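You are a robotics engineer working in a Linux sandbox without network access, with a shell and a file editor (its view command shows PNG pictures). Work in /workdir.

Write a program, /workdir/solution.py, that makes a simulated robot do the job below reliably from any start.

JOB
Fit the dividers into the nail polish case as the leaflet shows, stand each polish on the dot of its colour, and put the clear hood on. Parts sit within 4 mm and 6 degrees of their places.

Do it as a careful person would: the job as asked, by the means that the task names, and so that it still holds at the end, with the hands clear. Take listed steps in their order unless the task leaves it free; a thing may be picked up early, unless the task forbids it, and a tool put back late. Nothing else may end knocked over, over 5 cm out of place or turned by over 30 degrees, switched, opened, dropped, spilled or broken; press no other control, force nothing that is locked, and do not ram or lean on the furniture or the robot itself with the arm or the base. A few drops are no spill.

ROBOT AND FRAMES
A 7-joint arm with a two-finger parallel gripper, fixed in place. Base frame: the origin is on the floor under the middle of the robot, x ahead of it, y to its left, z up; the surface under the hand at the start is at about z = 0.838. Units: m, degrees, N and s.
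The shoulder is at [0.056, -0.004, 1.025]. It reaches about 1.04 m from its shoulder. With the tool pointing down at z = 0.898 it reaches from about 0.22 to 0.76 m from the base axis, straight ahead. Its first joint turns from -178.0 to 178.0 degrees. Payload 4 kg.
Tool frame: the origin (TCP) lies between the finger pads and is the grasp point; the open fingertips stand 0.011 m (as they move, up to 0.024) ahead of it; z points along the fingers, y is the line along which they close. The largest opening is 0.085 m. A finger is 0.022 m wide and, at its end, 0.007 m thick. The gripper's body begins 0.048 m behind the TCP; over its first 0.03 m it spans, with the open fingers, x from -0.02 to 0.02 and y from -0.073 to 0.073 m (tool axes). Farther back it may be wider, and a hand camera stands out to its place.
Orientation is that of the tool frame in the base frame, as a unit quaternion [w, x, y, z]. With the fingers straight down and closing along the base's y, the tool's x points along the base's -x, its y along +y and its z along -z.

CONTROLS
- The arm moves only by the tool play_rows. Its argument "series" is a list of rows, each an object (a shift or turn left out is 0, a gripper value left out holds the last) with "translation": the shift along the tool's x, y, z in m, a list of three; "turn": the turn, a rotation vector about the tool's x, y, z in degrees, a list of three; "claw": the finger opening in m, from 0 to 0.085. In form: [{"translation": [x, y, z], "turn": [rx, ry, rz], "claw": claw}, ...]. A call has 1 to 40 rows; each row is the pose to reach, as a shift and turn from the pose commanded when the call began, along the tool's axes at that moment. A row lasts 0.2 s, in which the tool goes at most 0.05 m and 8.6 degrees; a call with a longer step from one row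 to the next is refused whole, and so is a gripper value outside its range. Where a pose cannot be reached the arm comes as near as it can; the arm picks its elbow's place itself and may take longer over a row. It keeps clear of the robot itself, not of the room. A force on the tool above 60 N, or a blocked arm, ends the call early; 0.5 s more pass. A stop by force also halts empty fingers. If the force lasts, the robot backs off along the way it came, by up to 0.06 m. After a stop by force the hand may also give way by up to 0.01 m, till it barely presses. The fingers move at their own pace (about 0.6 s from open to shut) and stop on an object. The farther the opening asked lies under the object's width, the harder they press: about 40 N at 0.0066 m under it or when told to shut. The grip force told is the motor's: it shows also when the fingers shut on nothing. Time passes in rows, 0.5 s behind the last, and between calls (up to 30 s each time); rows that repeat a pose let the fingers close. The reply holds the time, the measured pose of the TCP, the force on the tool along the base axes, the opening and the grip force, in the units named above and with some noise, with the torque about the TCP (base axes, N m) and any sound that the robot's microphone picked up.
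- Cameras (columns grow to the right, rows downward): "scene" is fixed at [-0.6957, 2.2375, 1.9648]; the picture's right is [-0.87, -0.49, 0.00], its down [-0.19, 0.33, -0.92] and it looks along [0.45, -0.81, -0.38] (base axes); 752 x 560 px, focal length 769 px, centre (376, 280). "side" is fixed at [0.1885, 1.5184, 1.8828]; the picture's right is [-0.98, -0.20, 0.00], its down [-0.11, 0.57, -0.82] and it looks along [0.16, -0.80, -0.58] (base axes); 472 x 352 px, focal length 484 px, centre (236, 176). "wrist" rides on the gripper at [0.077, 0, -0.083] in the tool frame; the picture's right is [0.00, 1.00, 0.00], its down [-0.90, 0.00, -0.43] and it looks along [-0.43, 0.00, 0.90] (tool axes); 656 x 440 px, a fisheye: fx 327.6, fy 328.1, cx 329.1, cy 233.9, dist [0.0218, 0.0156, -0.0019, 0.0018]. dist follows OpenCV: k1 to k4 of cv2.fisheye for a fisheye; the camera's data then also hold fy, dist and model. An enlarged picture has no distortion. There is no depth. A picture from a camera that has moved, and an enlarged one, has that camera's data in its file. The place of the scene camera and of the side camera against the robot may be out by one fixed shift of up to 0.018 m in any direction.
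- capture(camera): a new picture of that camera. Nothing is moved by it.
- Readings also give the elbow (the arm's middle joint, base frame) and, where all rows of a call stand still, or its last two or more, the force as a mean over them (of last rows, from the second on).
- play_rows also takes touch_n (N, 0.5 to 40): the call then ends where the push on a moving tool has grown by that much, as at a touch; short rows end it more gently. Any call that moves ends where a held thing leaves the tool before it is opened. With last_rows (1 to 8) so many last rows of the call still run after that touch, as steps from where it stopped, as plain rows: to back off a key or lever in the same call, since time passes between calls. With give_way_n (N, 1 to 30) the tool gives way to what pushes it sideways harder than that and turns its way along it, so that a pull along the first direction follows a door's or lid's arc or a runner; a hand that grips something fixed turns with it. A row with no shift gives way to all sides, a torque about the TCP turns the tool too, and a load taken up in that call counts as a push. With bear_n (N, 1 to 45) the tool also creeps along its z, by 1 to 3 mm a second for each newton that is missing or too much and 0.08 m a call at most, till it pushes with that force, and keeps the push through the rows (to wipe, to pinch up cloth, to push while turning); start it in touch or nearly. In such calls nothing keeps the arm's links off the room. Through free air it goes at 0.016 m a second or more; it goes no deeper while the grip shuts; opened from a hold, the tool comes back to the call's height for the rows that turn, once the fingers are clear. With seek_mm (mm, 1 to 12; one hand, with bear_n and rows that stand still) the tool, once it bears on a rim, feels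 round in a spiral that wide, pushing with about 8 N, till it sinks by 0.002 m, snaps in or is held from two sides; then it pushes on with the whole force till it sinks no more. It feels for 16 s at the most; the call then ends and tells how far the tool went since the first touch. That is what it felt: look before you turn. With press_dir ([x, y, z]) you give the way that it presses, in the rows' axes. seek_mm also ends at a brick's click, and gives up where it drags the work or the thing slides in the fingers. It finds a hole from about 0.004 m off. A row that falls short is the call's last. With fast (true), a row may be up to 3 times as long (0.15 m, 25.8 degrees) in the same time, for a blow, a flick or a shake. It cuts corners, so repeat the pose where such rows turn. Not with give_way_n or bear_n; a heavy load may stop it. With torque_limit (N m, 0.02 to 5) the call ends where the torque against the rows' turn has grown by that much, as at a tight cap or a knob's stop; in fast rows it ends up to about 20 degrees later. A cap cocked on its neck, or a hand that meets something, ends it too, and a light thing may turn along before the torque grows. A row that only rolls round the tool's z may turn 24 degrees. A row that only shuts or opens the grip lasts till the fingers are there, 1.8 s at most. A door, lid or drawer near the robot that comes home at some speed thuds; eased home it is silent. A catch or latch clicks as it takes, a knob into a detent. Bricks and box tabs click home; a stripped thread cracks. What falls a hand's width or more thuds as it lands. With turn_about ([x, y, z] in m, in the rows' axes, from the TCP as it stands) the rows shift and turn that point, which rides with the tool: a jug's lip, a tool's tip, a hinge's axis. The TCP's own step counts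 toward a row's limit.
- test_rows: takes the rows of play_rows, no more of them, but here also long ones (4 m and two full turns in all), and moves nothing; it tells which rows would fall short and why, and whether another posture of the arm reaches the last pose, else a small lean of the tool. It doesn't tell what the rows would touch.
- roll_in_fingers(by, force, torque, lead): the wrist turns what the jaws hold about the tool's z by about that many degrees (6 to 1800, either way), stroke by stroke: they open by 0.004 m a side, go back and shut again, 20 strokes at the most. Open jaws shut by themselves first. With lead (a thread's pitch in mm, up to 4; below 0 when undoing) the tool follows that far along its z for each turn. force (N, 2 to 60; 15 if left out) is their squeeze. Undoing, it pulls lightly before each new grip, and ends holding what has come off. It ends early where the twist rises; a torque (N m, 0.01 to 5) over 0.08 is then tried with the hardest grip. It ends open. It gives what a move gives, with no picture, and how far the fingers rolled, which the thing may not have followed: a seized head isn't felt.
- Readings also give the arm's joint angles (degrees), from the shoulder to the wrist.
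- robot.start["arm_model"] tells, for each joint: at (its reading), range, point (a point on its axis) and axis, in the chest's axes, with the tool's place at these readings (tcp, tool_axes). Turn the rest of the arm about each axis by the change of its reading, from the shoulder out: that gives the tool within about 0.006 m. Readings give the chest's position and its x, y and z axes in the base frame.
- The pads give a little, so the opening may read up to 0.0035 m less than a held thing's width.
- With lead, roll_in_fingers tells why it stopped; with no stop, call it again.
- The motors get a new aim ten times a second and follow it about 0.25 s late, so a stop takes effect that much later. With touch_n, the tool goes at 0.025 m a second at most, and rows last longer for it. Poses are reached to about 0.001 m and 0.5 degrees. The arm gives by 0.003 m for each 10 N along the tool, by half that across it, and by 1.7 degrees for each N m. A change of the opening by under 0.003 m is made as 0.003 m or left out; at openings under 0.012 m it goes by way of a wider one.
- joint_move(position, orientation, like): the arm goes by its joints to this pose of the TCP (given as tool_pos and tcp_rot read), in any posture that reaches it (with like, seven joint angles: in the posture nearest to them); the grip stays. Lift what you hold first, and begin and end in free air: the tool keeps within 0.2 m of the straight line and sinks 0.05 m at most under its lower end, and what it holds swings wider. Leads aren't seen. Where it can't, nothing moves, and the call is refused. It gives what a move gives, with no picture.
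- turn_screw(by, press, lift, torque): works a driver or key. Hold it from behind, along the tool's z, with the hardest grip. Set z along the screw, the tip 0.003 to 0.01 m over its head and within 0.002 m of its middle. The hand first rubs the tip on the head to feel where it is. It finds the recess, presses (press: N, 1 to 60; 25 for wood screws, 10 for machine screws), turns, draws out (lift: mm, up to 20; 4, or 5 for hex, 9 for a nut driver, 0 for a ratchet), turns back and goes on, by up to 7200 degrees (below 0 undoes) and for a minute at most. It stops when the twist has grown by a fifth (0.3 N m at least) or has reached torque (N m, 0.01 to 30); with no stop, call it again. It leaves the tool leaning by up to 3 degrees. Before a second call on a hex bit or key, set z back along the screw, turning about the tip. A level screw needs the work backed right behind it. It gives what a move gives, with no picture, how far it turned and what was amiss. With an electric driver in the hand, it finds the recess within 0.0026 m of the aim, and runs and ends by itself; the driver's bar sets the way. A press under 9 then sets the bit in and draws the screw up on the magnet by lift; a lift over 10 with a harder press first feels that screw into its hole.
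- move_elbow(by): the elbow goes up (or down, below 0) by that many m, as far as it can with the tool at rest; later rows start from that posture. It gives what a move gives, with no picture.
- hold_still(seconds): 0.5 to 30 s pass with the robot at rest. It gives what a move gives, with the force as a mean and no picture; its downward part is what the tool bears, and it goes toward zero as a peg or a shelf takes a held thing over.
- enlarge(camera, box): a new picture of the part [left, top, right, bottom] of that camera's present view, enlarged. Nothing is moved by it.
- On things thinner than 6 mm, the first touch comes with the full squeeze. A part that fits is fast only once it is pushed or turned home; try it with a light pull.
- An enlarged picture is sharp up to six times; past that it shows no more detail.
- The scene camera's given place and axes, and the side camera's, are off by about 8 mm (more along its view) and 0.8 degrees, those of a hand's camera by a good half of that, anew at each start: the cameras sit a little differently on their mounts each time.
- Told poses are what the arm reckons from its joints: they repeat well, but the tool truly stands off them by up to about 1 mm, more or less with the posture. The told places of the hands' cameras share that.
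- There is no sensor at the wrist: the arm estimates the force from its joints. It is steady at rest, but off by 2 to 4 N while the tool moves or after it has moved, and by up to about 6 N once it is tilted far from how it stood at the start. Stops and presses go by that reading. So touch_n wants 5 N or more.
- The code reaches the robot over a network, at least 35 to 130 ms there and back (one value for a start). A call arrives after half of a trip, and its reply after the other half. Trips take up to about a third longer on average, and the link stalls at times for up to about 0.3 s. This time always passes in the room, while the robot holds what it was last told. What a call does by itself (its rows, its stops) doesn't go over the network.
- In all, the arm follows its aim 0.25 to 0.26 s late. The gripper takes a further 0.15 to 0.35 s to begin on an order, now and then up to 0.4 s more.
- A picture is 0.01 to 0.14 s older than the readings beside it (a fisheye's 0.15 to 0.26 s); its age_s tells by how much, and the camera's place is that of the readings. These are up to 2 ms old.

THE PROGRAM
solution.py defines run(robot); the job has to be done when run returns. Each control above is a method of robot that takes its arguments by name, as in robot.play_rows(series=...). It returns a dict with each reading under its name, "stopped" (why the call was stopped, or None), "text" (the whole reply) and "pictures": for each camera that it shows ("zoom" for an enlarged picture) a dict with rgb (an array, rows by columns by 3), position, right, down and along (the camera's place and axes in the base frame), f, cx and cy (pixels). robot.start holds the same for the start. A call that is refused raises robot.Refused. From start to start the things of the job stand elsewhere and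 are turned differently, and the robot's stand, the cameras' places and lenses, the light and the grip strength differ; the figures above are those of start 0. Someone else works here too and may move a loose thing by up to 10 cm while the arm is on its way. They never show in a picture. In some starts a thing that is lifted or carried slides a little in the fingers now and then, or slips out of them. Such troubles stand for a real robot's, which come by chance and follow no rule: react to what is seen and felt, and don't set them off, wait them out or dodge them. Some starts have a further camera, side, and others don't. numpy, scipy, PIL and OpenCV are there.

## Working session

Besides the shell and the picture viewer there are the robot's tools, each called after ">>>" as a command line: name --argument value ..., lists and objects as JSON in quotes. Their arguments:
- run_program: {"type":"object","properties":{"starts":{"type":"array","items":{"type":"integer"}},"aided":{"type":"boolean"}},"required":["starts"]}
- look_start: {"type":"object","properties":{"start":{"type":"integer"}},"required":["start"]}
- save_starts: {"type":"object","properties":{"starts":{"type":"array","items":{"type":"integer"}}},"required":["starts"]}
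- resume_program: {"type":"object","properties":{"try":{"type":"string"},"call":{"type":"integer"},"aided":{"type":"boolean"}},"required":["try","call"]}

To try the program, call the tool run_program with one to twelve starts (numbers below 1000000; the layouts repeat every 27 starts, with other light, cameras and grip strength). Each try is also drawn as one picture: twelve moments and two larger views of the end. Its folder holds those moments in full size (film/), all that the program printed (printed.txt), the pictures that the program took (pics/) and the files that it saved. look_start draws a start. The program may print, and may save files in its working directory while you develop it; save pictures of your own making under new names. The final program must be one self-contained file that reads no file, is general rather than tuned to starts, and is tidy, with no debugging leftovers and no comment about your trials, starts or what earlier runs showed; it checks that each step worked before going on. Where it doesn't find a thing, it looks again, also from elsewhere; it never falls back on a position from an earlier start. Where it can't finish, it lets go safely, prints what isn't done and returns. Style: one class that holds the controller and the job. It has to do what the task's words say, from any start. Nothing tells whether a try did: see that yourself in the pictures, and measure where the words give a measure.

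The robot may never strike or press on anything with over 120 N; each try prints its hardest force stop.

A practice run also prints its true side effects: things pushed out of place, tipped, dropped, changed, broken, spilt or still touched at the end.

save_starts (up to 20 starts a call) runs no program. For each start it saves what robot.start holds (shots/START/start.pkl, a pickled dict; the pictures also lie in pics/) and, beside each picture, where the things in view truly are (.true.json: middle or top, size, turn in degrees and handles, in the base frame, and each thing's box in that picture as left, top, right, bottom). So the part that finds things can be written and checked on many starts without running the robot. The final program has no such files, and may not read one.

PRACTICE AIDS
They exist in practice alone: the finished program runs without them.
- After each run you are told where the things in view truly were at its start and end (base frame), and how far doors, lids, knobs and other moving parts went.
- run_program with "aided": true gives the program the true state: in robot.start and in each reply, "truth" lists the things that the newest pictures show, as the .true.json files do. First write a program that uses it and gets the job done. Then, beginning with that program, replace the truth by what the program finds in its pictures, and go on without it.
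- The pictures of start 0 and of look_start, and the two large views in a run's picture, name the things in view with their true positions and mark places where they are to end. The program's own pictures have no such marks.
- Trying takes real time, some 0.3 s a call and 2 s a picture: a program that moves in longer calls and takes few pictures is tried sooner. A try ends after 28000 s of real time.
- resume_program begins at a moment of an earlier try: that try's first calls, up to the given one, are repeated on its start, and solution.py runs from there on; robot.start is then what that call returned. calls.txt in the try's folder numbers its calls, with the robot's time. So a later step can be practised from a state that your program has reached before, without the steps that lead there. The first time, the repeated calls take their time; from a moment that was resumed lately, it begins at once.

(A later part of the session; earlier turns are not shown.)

View /workdir/v/m.png

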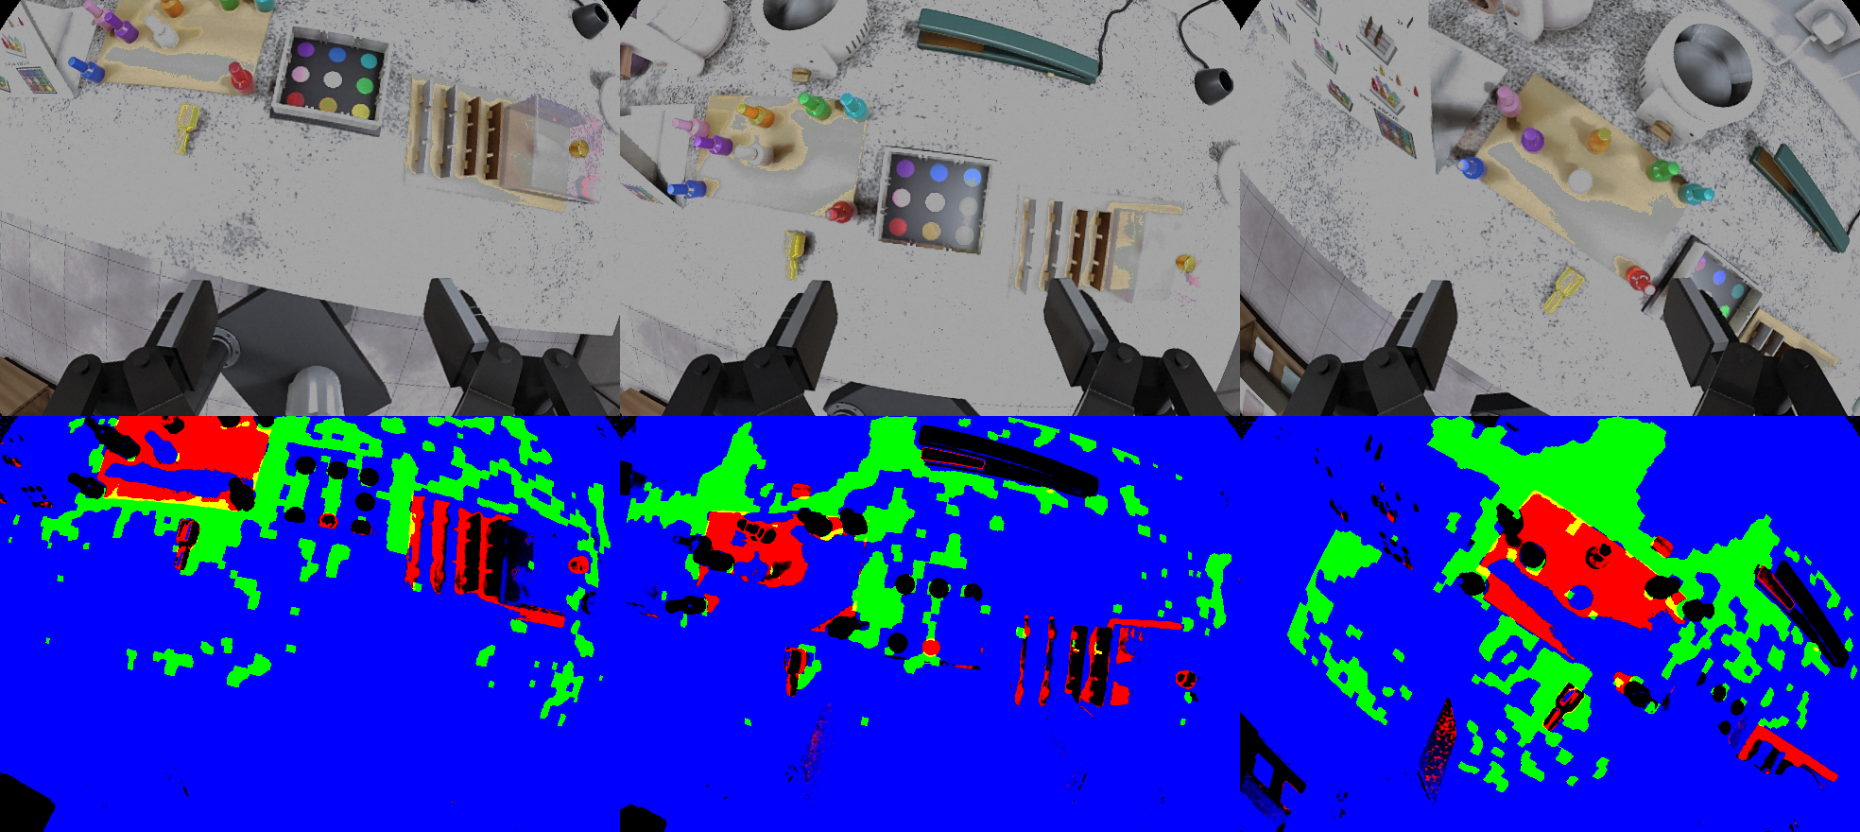

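```bash
cd /workdir && wc -l src/*.py && cat mk.py && cat src/a_head.py
```

```text
   302 src/a_head.py
   262 src/b_fit.py
   298 src/c_find.py
   208 src/d_room.py
    63 src/e_arm.py
   215 src/e_plan.py
   647 src/f_robot.py
  1995 total
"""python3 mk.py [--final] [extra files]: build solution.py. Lines ending in #D are for development only."""
import glob,sys,re
final='--final' in sys.argv
src=''.join(open(f).read() for f in sorted(glob.glob('/workdir/src/*.py')))
if final:
    src=''.join(l for l in src.splitlines(True) if not l.rstrip().endswith('#D'))
else:
    src+=open('/workdir/rec.py').read()+''.join(open(f).read() for f in sys.argv[1:])
open('/workdir/solution.py','w').write(src)
"""Assemble the nail polish case: dividers, nine polishes, hood."""
from collections import Counter
from contextlib import suppress
from itertools import product
from types import SimpleNamespace as Record

import cv2
import numpy as np
from scipy import ndimage
from scipy.optimize import least_squares
from scipy.spatial import cKDTree
from scipy.spatial.transform import Rotation

# Measures in m. Heights of parts count from their own foot.
COUNTER = 0.838
BOARD = COUNTER + 0.008
FLOOR = COUNTER + 0.012
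WALL = 0.034
BASE = np.array([0.078, 0.069])
RIM = np.array([0.0707, 0.0616])
PITCH = np.array([0.046, 0.040])
DOT = 0.012
PLATE, BEVEL = 0.004, 0.001
LENGTH = {'grey': 0.1312, 'brown': 0.1132}
SLOT = {'grey': 0.023, 'brown': 0.020}
HOOD = np.array([0.0755, 0.0665, 0.0787])
KNOB, KNOB_TOP = 0.012, 0.104
BODY = np.array([[0.0, 0.014], [0.001, 0.0149], [0.029, 0.0149], [0.031, 0.0136], [0.036, 0.008]])
CAP = np.array([[0.037, 0.0082], [0.0705, 0.0076], [0.072, 0.006]])
TALL = CAP[-1, 0]

# The leaflet's order, with each dot's place in the case's own axes.
DOTS = {'teal': (1, 1), 'blue': (0, 1), 'purple': (-1, 1),
        'green': (1, 0), 'white': (0, 0), 'pink': (-1, 0),
        'yellow': (1, -1), 'orange': (0, -1), 'red': (-1, -1)}
# A colour's range of hue, how softly that ends, and the saturations at which it is full and gone again.
PAINT = {'teal': (165, 192, 10, 0.33, 2), 'blue': (215, 240, 10, 0.40, 2), 'purple': (262, 292, 10, 0.40, 2),
         'green': (95, 145, 12, 0.36, 2), 'pink': (308, 343, 8, 0.18, 0.62), 'yellow': (51, 66, 4, 0.38, 2),
         'orange': (20, 34, 4, 0.52, 2), 'red': (348, 371, 7, 0.52, 2), 'wood': (37, 48, 4, 0.20, 0.8),
         'brown': (8, 30, 5, 0.30, 2), 'brass': (44, 58, 4, 0.48, 2)}
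# Red, green and blue against the counter's: the case's floor, and the bright surfaces that may burn out in a picture.
FLOOR_COLOUR = np.array([0.46, 0.47, 0.508])
BRIGHT = np.array([[1.1, 1.1, 1.1], [1.03, 0.95, 0.77], [1.03, 0.92, 0.66], [1.03, 0.6, 0.18], [1.23, 0.88, 0.46],
                   [1.04, 0.96, 0.27], [1.27, 1.26, 0.63], [1.01, 0.69, 0.8], [1.22, 0.95, 1.13], [1.1, 0.33, 0.25],
                   [1.14, 0.44, 0.51], [0.84, 0.52, 1.14], [0.43, 0.68, 1.25], [0.42, 0.99, 0.54], [0.39, 0.99, 1.03]])

UP = np.array([0.0, 0.0, 1.0])
MIDDLE = WALL / 2 * UP
CAMERA = np.array([0.077, 0.0, -0.083])
CAMERA_AXES = np.array([[0.0, -0.9028, -0.43], [1.0, 0.0, 0.0], [0.0, -0.43, 0.9028]])
OPEN = 0.085
RECENT_LAYERS = {}


# ------------------------------------------------------------------ geometry

def unit(v):
    return v / np.maximum(np.linalg.norm(v, axis=-1, keepdims=True), 1e-12)


def ramp(x, low, high):
    return np.clip((x - low) / (high - low), 0.0, 1.0)


def wrap(angle, period=2 * np.pi):
    return (angle + period / 2) % period - period / 2


def spin(vector):
    return cv2.Rodrigues(np.asarray(vector, float))[0]


def turn_of(axes):
    return Rotation.from_matrix(axes).as_rotvec()


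def heading(angle):
    return np.array([np.cos(angle), np.sin(angle), 0.0])


def azimuth(v):
    return np.arctan2(v[1], v[0])


def level(point, z):
    return np.array([point[0], point[1], z])


def pose(place, axes):
    matrix = np.eye(4)
    matrix[:3, :3], matrix[:3, 3] = axes, place
    return matrix


def flat_pose(x, y, z, yaw):
    return pose([x, y, z], spin(yaw * UP))


def shifted(frame, shift):
    return pose(frame[:3, 3] + shift, frame[:3, :3])


def nudged(frame, change):
    """The frame shifted along, and turned about, its own axes."""
    return frame @ pose(change[:3], spin(change[3:6]))


def change_between(frame, other):
    change = np.linalg.inv(frame) @ other
    return np.concatenate([change[:3, 3], turn_of(change[:3, :3])])


def carry(frame, points):
    return points @ frame[:3, :3].T + frame[:3, 3]


def tilt_of(frame):
    return np.degrees(np.arccos(np.clip(frame[2, 2], -1, 1)))


def along(axis):
    """Axes whose z is the given direction."""
    x = unit(np.cross(axis, UP)) if abs(axis[2]) < 0.9 else unit(np.cross([0.0, 1.0, 0.0], axis))
    return np.column_stack([x, np.cross(axis, x), axis])


def hand_axes(yaw, lean=0.0):
    """Fingers down, the tool's x along yaw, the fingers leaning that way by lean."""
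    return spin(yaw * UP) @ np.diag([1.0, -1.0, -1.0]) @ spin([0.0, lean, 0.0])


def reach_of_tips(opening):
    """How far the fingertips stand ahead of the TCP."""
    return 0.024 - 0.93 * (0.0571 - np.sqrt(0.0571 ** 2 - (opening / 2 - 0.005) ** 2))


def corners(xs, ys, zs):
    return np.array([[x, y, z] for x in xs for y in ys for z in zs])


def finger_hulls(opening):
    """The fingers and their links as convex point sets in the tool's axes."""
    y, tip = opening / 2, reach_of_tips(opening)
    knee = 0.062 + 0.011 * opening / OPEN
    hulls = [np.vstack([corners((-0.011, 0.011), (y, y + 0.0075), (tip,)),
                        corners((-0.011, 0.011), (y, y + 0.013), (tip - 0.018, tip - 0.038))]),
             np.vstack([corners((-0.018, 0.018), (y, y + 0.029), (tip - 0.038,)),
                        corners((-0.02, 0.02), (0.004, knee), (-0.062, -0.078))])]
    return hulls + [hull * [1, -1, 1] for hull in hulls]


# ------------------------------------------------------------------ pictures

def project(view, points):
    local = (points - view.place) @ view.axes
    x, y, z = local[..., 0], local[..., 1], local[..., 2]
    if view.dist is None:
        scale = 1 / np.maximum(z, 1e-3)
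    else:
        radius = np.maximum(np.hypot(x, y), 1e-9)
        angle = np.arctan2(radius, z)
        scale = angle * np.polyval([*view.dist[::-1], 1.0], np.minimum(angle, 1.4) ** 2) / radius
    return np.stack([view.fx * x * scale + view.cx, view.fy * y * scale + view.cy], -1)


def sample(image, pixels):
    """The image's values at these pixels, 0 outside it."""
    flat = np.clip(pixels.reshape(-1, 2), -9, 9999).astype(np.float32)
    grid = np.vstack([flat, np.zeros((1024 - len(flat) % 1024, 2), np.float32)]).reshape(-1, 1024, 2)
    values = cv2.remap(np.asarray(image, np.float32), grid, None, cv2.INTER_LINEAR)
    return values.reshape(-1, *image.shape[2:])[:len(flat)].reshape(*pixels.shape[:-1], *image.shape[2:])


def blur(image, sigma):
    return cv2.GaussianBlur(image, (0, 0), sigma)


def aim(view, mount):
    """Set the view's place and axes from the told ones and the camera's error on its mount."""
    true = nudged(view.told, mount)
    view.place, view.axes = true[:3, 3], true[:3, :3]
    view.tool = view.told @ np.linalg.inv(pose(CAMERA, CAMERA_AXES))


def restored(rgb, balance):
    """The picture with its burnt-out channels raised to those of the bright surface that would look most alike."""
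    shades = (BRIGHT[:, None] * np.linspace(0.6, 1.3, 36)[:, None] / balance).reshape(-1, 3)
    lost = np.maximum(shades - 254, 0)
    image, burnt = rgb.astype(np.uint16), rgb.max(-1) > 248
    _, nearest = cKDTree(np.column_stack([shades - lost, 0.1 * lost.max(1)])).query(np.pad(rgb[burnt], ((0, 0), (0, 1))))
    image[burnt] += lost[nearest].astype(np.uint16)
    return image


def read_view(picture, mount, balance, opening):
    left, _, right = np.linalg.svd(np.column_stack([picture[k] for k in ('right', 'down', 'along')]))
    fisheye = picture.get('model') == 'fisheye'
    view = Record(told=pose(picture['position'], left @ right), fx=picture['f'],
                  fy=picture.get('fy', picture['f']), cx=picture['cx'] - 0.3 * fisheye,
                  cy=picture['cy'] - 0.4 * fisheye, dist=np.array(picture['dist']) if fisheye else None,
                  rgb=restored(picture['rgb'], balance), balance=np.float32(balance), token=object(),
                  ground=np.zeros(picture['rgb'].shape[:2], bool))
    aim(view, mount)
    clear = np.ones(view.rgb.shape[:2], np.uint8)
    for hull in finger_hulls(opening) + [corners((-0.021, 0.021), (-0.043, 0.043), (-0.048, -0.078))]:
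        dense = (hull[:, None, None] + np.linspace(0, 1, 5)[:, None] * (hull - hull[:, None])[:, :, None])
        pixels = np.clip(project(view, carry(view.tool, dense.reshape(-1, 3))), -2e4, 2e4)
        cv2.fillConvexPoly(clear, cv2.convexHull(pixels.round().astype(np.int32)), 0)
    margin = 2 * int(0.012 * view.fx) + 1
    view.clear = cv2.erode(clear, np.ones((margin, margin), np.uint8))
    return view


def speckle(view):
    """Where an enlarged picture shows the counter's grain, whose edges run every way."""
    millimetre = np.clip(view.fx * 1e-3 * max(-view.axes[2, 2], 0.5) / (view.place[2] - COUNTER), 1.3, 12)
    smooth = blur(layer(view, 'edges')[..., 0], 0.5 * millimetre)
    slopes = np.stack([cv2.Sobel(smooth, -1, 1, 0), cv2.Sobel(smooth, -1, 0, 1)]) * millimetre / 8
    dx, dy = slopes / (np.hypot(*slopes) + 0.02)
    xx, xy, yy = (blur(square, 1.5 * millimetre) for square in (dx * dx, dx * dy, dy * dy))
    return ramp(blur(xx + yy - np.hypot(xx - yy, 2 * xy), millimetre), 0.06, 0.2)


def hsv_of(view):
    return cv2.split(cv2.cvtColor(blur(view.rgb * view.balance, 0.8), cv2.COLOR_RGB2HSV))


def log_of(view):
    return np.log(blur(view.rgb * view.balance, 0.7) + 0.1)


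def draw_layer(view, name):
    if name == 'edges':
        red, green, blue = cv2.split(log_of(view))
        return cv2.merge([(red + green + blue) / 3, 2 * (red - green), 2 * (green - blue)])
    if name == 'tint':
        return np.clip(log_of(view) @ np.float32([2.5, -5, 2.5]), -0.45, 0.35)
    if name == 'ground':
        return speckle(view) if view.dist is None else view.ground
    hue, saturation, value = hsv_of(view)
    if name == 'slate':
        bluish = ramp(blur(log_of(view) @ np.float32([-1, 0, 1]), 1.2), 0.05, 0.09)
        return layer(view, 'grey') * ramp(value, 0.4, 0.6) * (0.4 + 0.6 * bluish)
    if name == 'light':
        return np.log(value + 0.1)
    if name == 'dark':
        return ramp(value, 0.75, 0.4) * ramp(saturation, 0.45, 0.3)
    if name in ('white', 'grey'):
        return (ramp(saturation, 0.24, 0.14) * ramp(log_of(view) @ np.float32([0.5, 0.5, -1]), 0.16, 0.07)
                * (ramp(value, 0.4, 0.7) if name == 'white' else ramp(value, 1.35, 1.15)) * (1 - layer(view, 'ground')))
    low, high, soft, full, gone = PAINT[name]
    return (ramp(abs(wrap(hue - (low + high) / 2, 360)) - (high - low) / 2, soft, 0) * ramp(value, 0.05, 0.12)
            * ramp(saturation, 0.6 * full, full) * ramp(saturation, gone, gone - 0.12))


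def layer(view, name):
    """A picture of how much each pixel looks like the named colour or kind of surface."""
    key = view.token, name
    image = RECENT_LAYERS.pop(key) if key in RECENT_LAYERS else np.asarray(draw_layer(view, name), np.float32)
    RECENT_LAYERS[key] = image
    while sum(kept.nbytes for kept in RECENT_LAYERS.values()) > 55e6:
        del RECENT_LAYERS[next(iter(RECENT_LAYERS))]
    return image


def plan_grid(low, high, step):
    xs, ys = np.arange(low[0], high[0], step), np.arange(low[1], high[1], step)
    return np.stack([*np.meshgrid(xs, ys), np.zeros((len(ys), len(xs)))], -1).astype(np.float32)


def plan_map(views, name, grid, z):
    """A layer seen from above on the plane at z, as a mean over the views."""
    total, weight = np.zeros(grid.shape[:-1], np.float32), 0.3
    for view in views:
        pixels = project(view, grid + z * UP)
        clear = sample(view.clear, pixels)
        total, weight = total + clear * sample(layer(view, name), pixels), weight + clear
    return (total / weight).astype(np.float32)


def peaks(score, count, apart):
    rows, columns = np.nonzero(score == ndimage.maximum_filter(score, apart))
    order = np.argsort(-score[rows, columns])[:count]
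    return list(zip(rows[order], columns[order]))


def scan(views, pattern, centre, reach, yaws, count, step=0.002):
    """The best (score, x, y, yaw) of a pattern of (layer, z, points, weight) near the centre."""
    half = int(max(np.linalg.norm(points, axis=1).max() for _, _, points, _ in pattern) / step) + 2
    grid = plan_grid(centre[:2] - reach - half * step, centre[:2] + reach + half * step, step)
    maps = {key: blur(plan_map(views, key[0], grid, key[1]), 0.7) for key in {part[:2] for part in pattern}}
    rows, columns = grid.shape[0] - 2 * half, grid.shape[1] - 2 * half
    best, best_yaw = np.full((rows, columns), -9, np.float32), np.zeros((rows, columns))
    for yaw in yaws:
        score = np.zeros((rows, columns), np.float32)
        for name, z, points, weight in pattern:
            for i, j in np.round(points @ spin(yaw * UP)[:2, :2].T / step).astype(int) + half:
                score += maps[name, z][j:j + rows, i:i + columns] * np.float32(weight / len(points))
        best_yaw[score > best] = yaw
        best = np.maximum(best, score)
    return [(float(best[j, i]), *grid[j + half, i + half, :2].astype(float), best_yaw[j, i])
            for j, i in peaks(best, count, int(0.03 / step))]
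```

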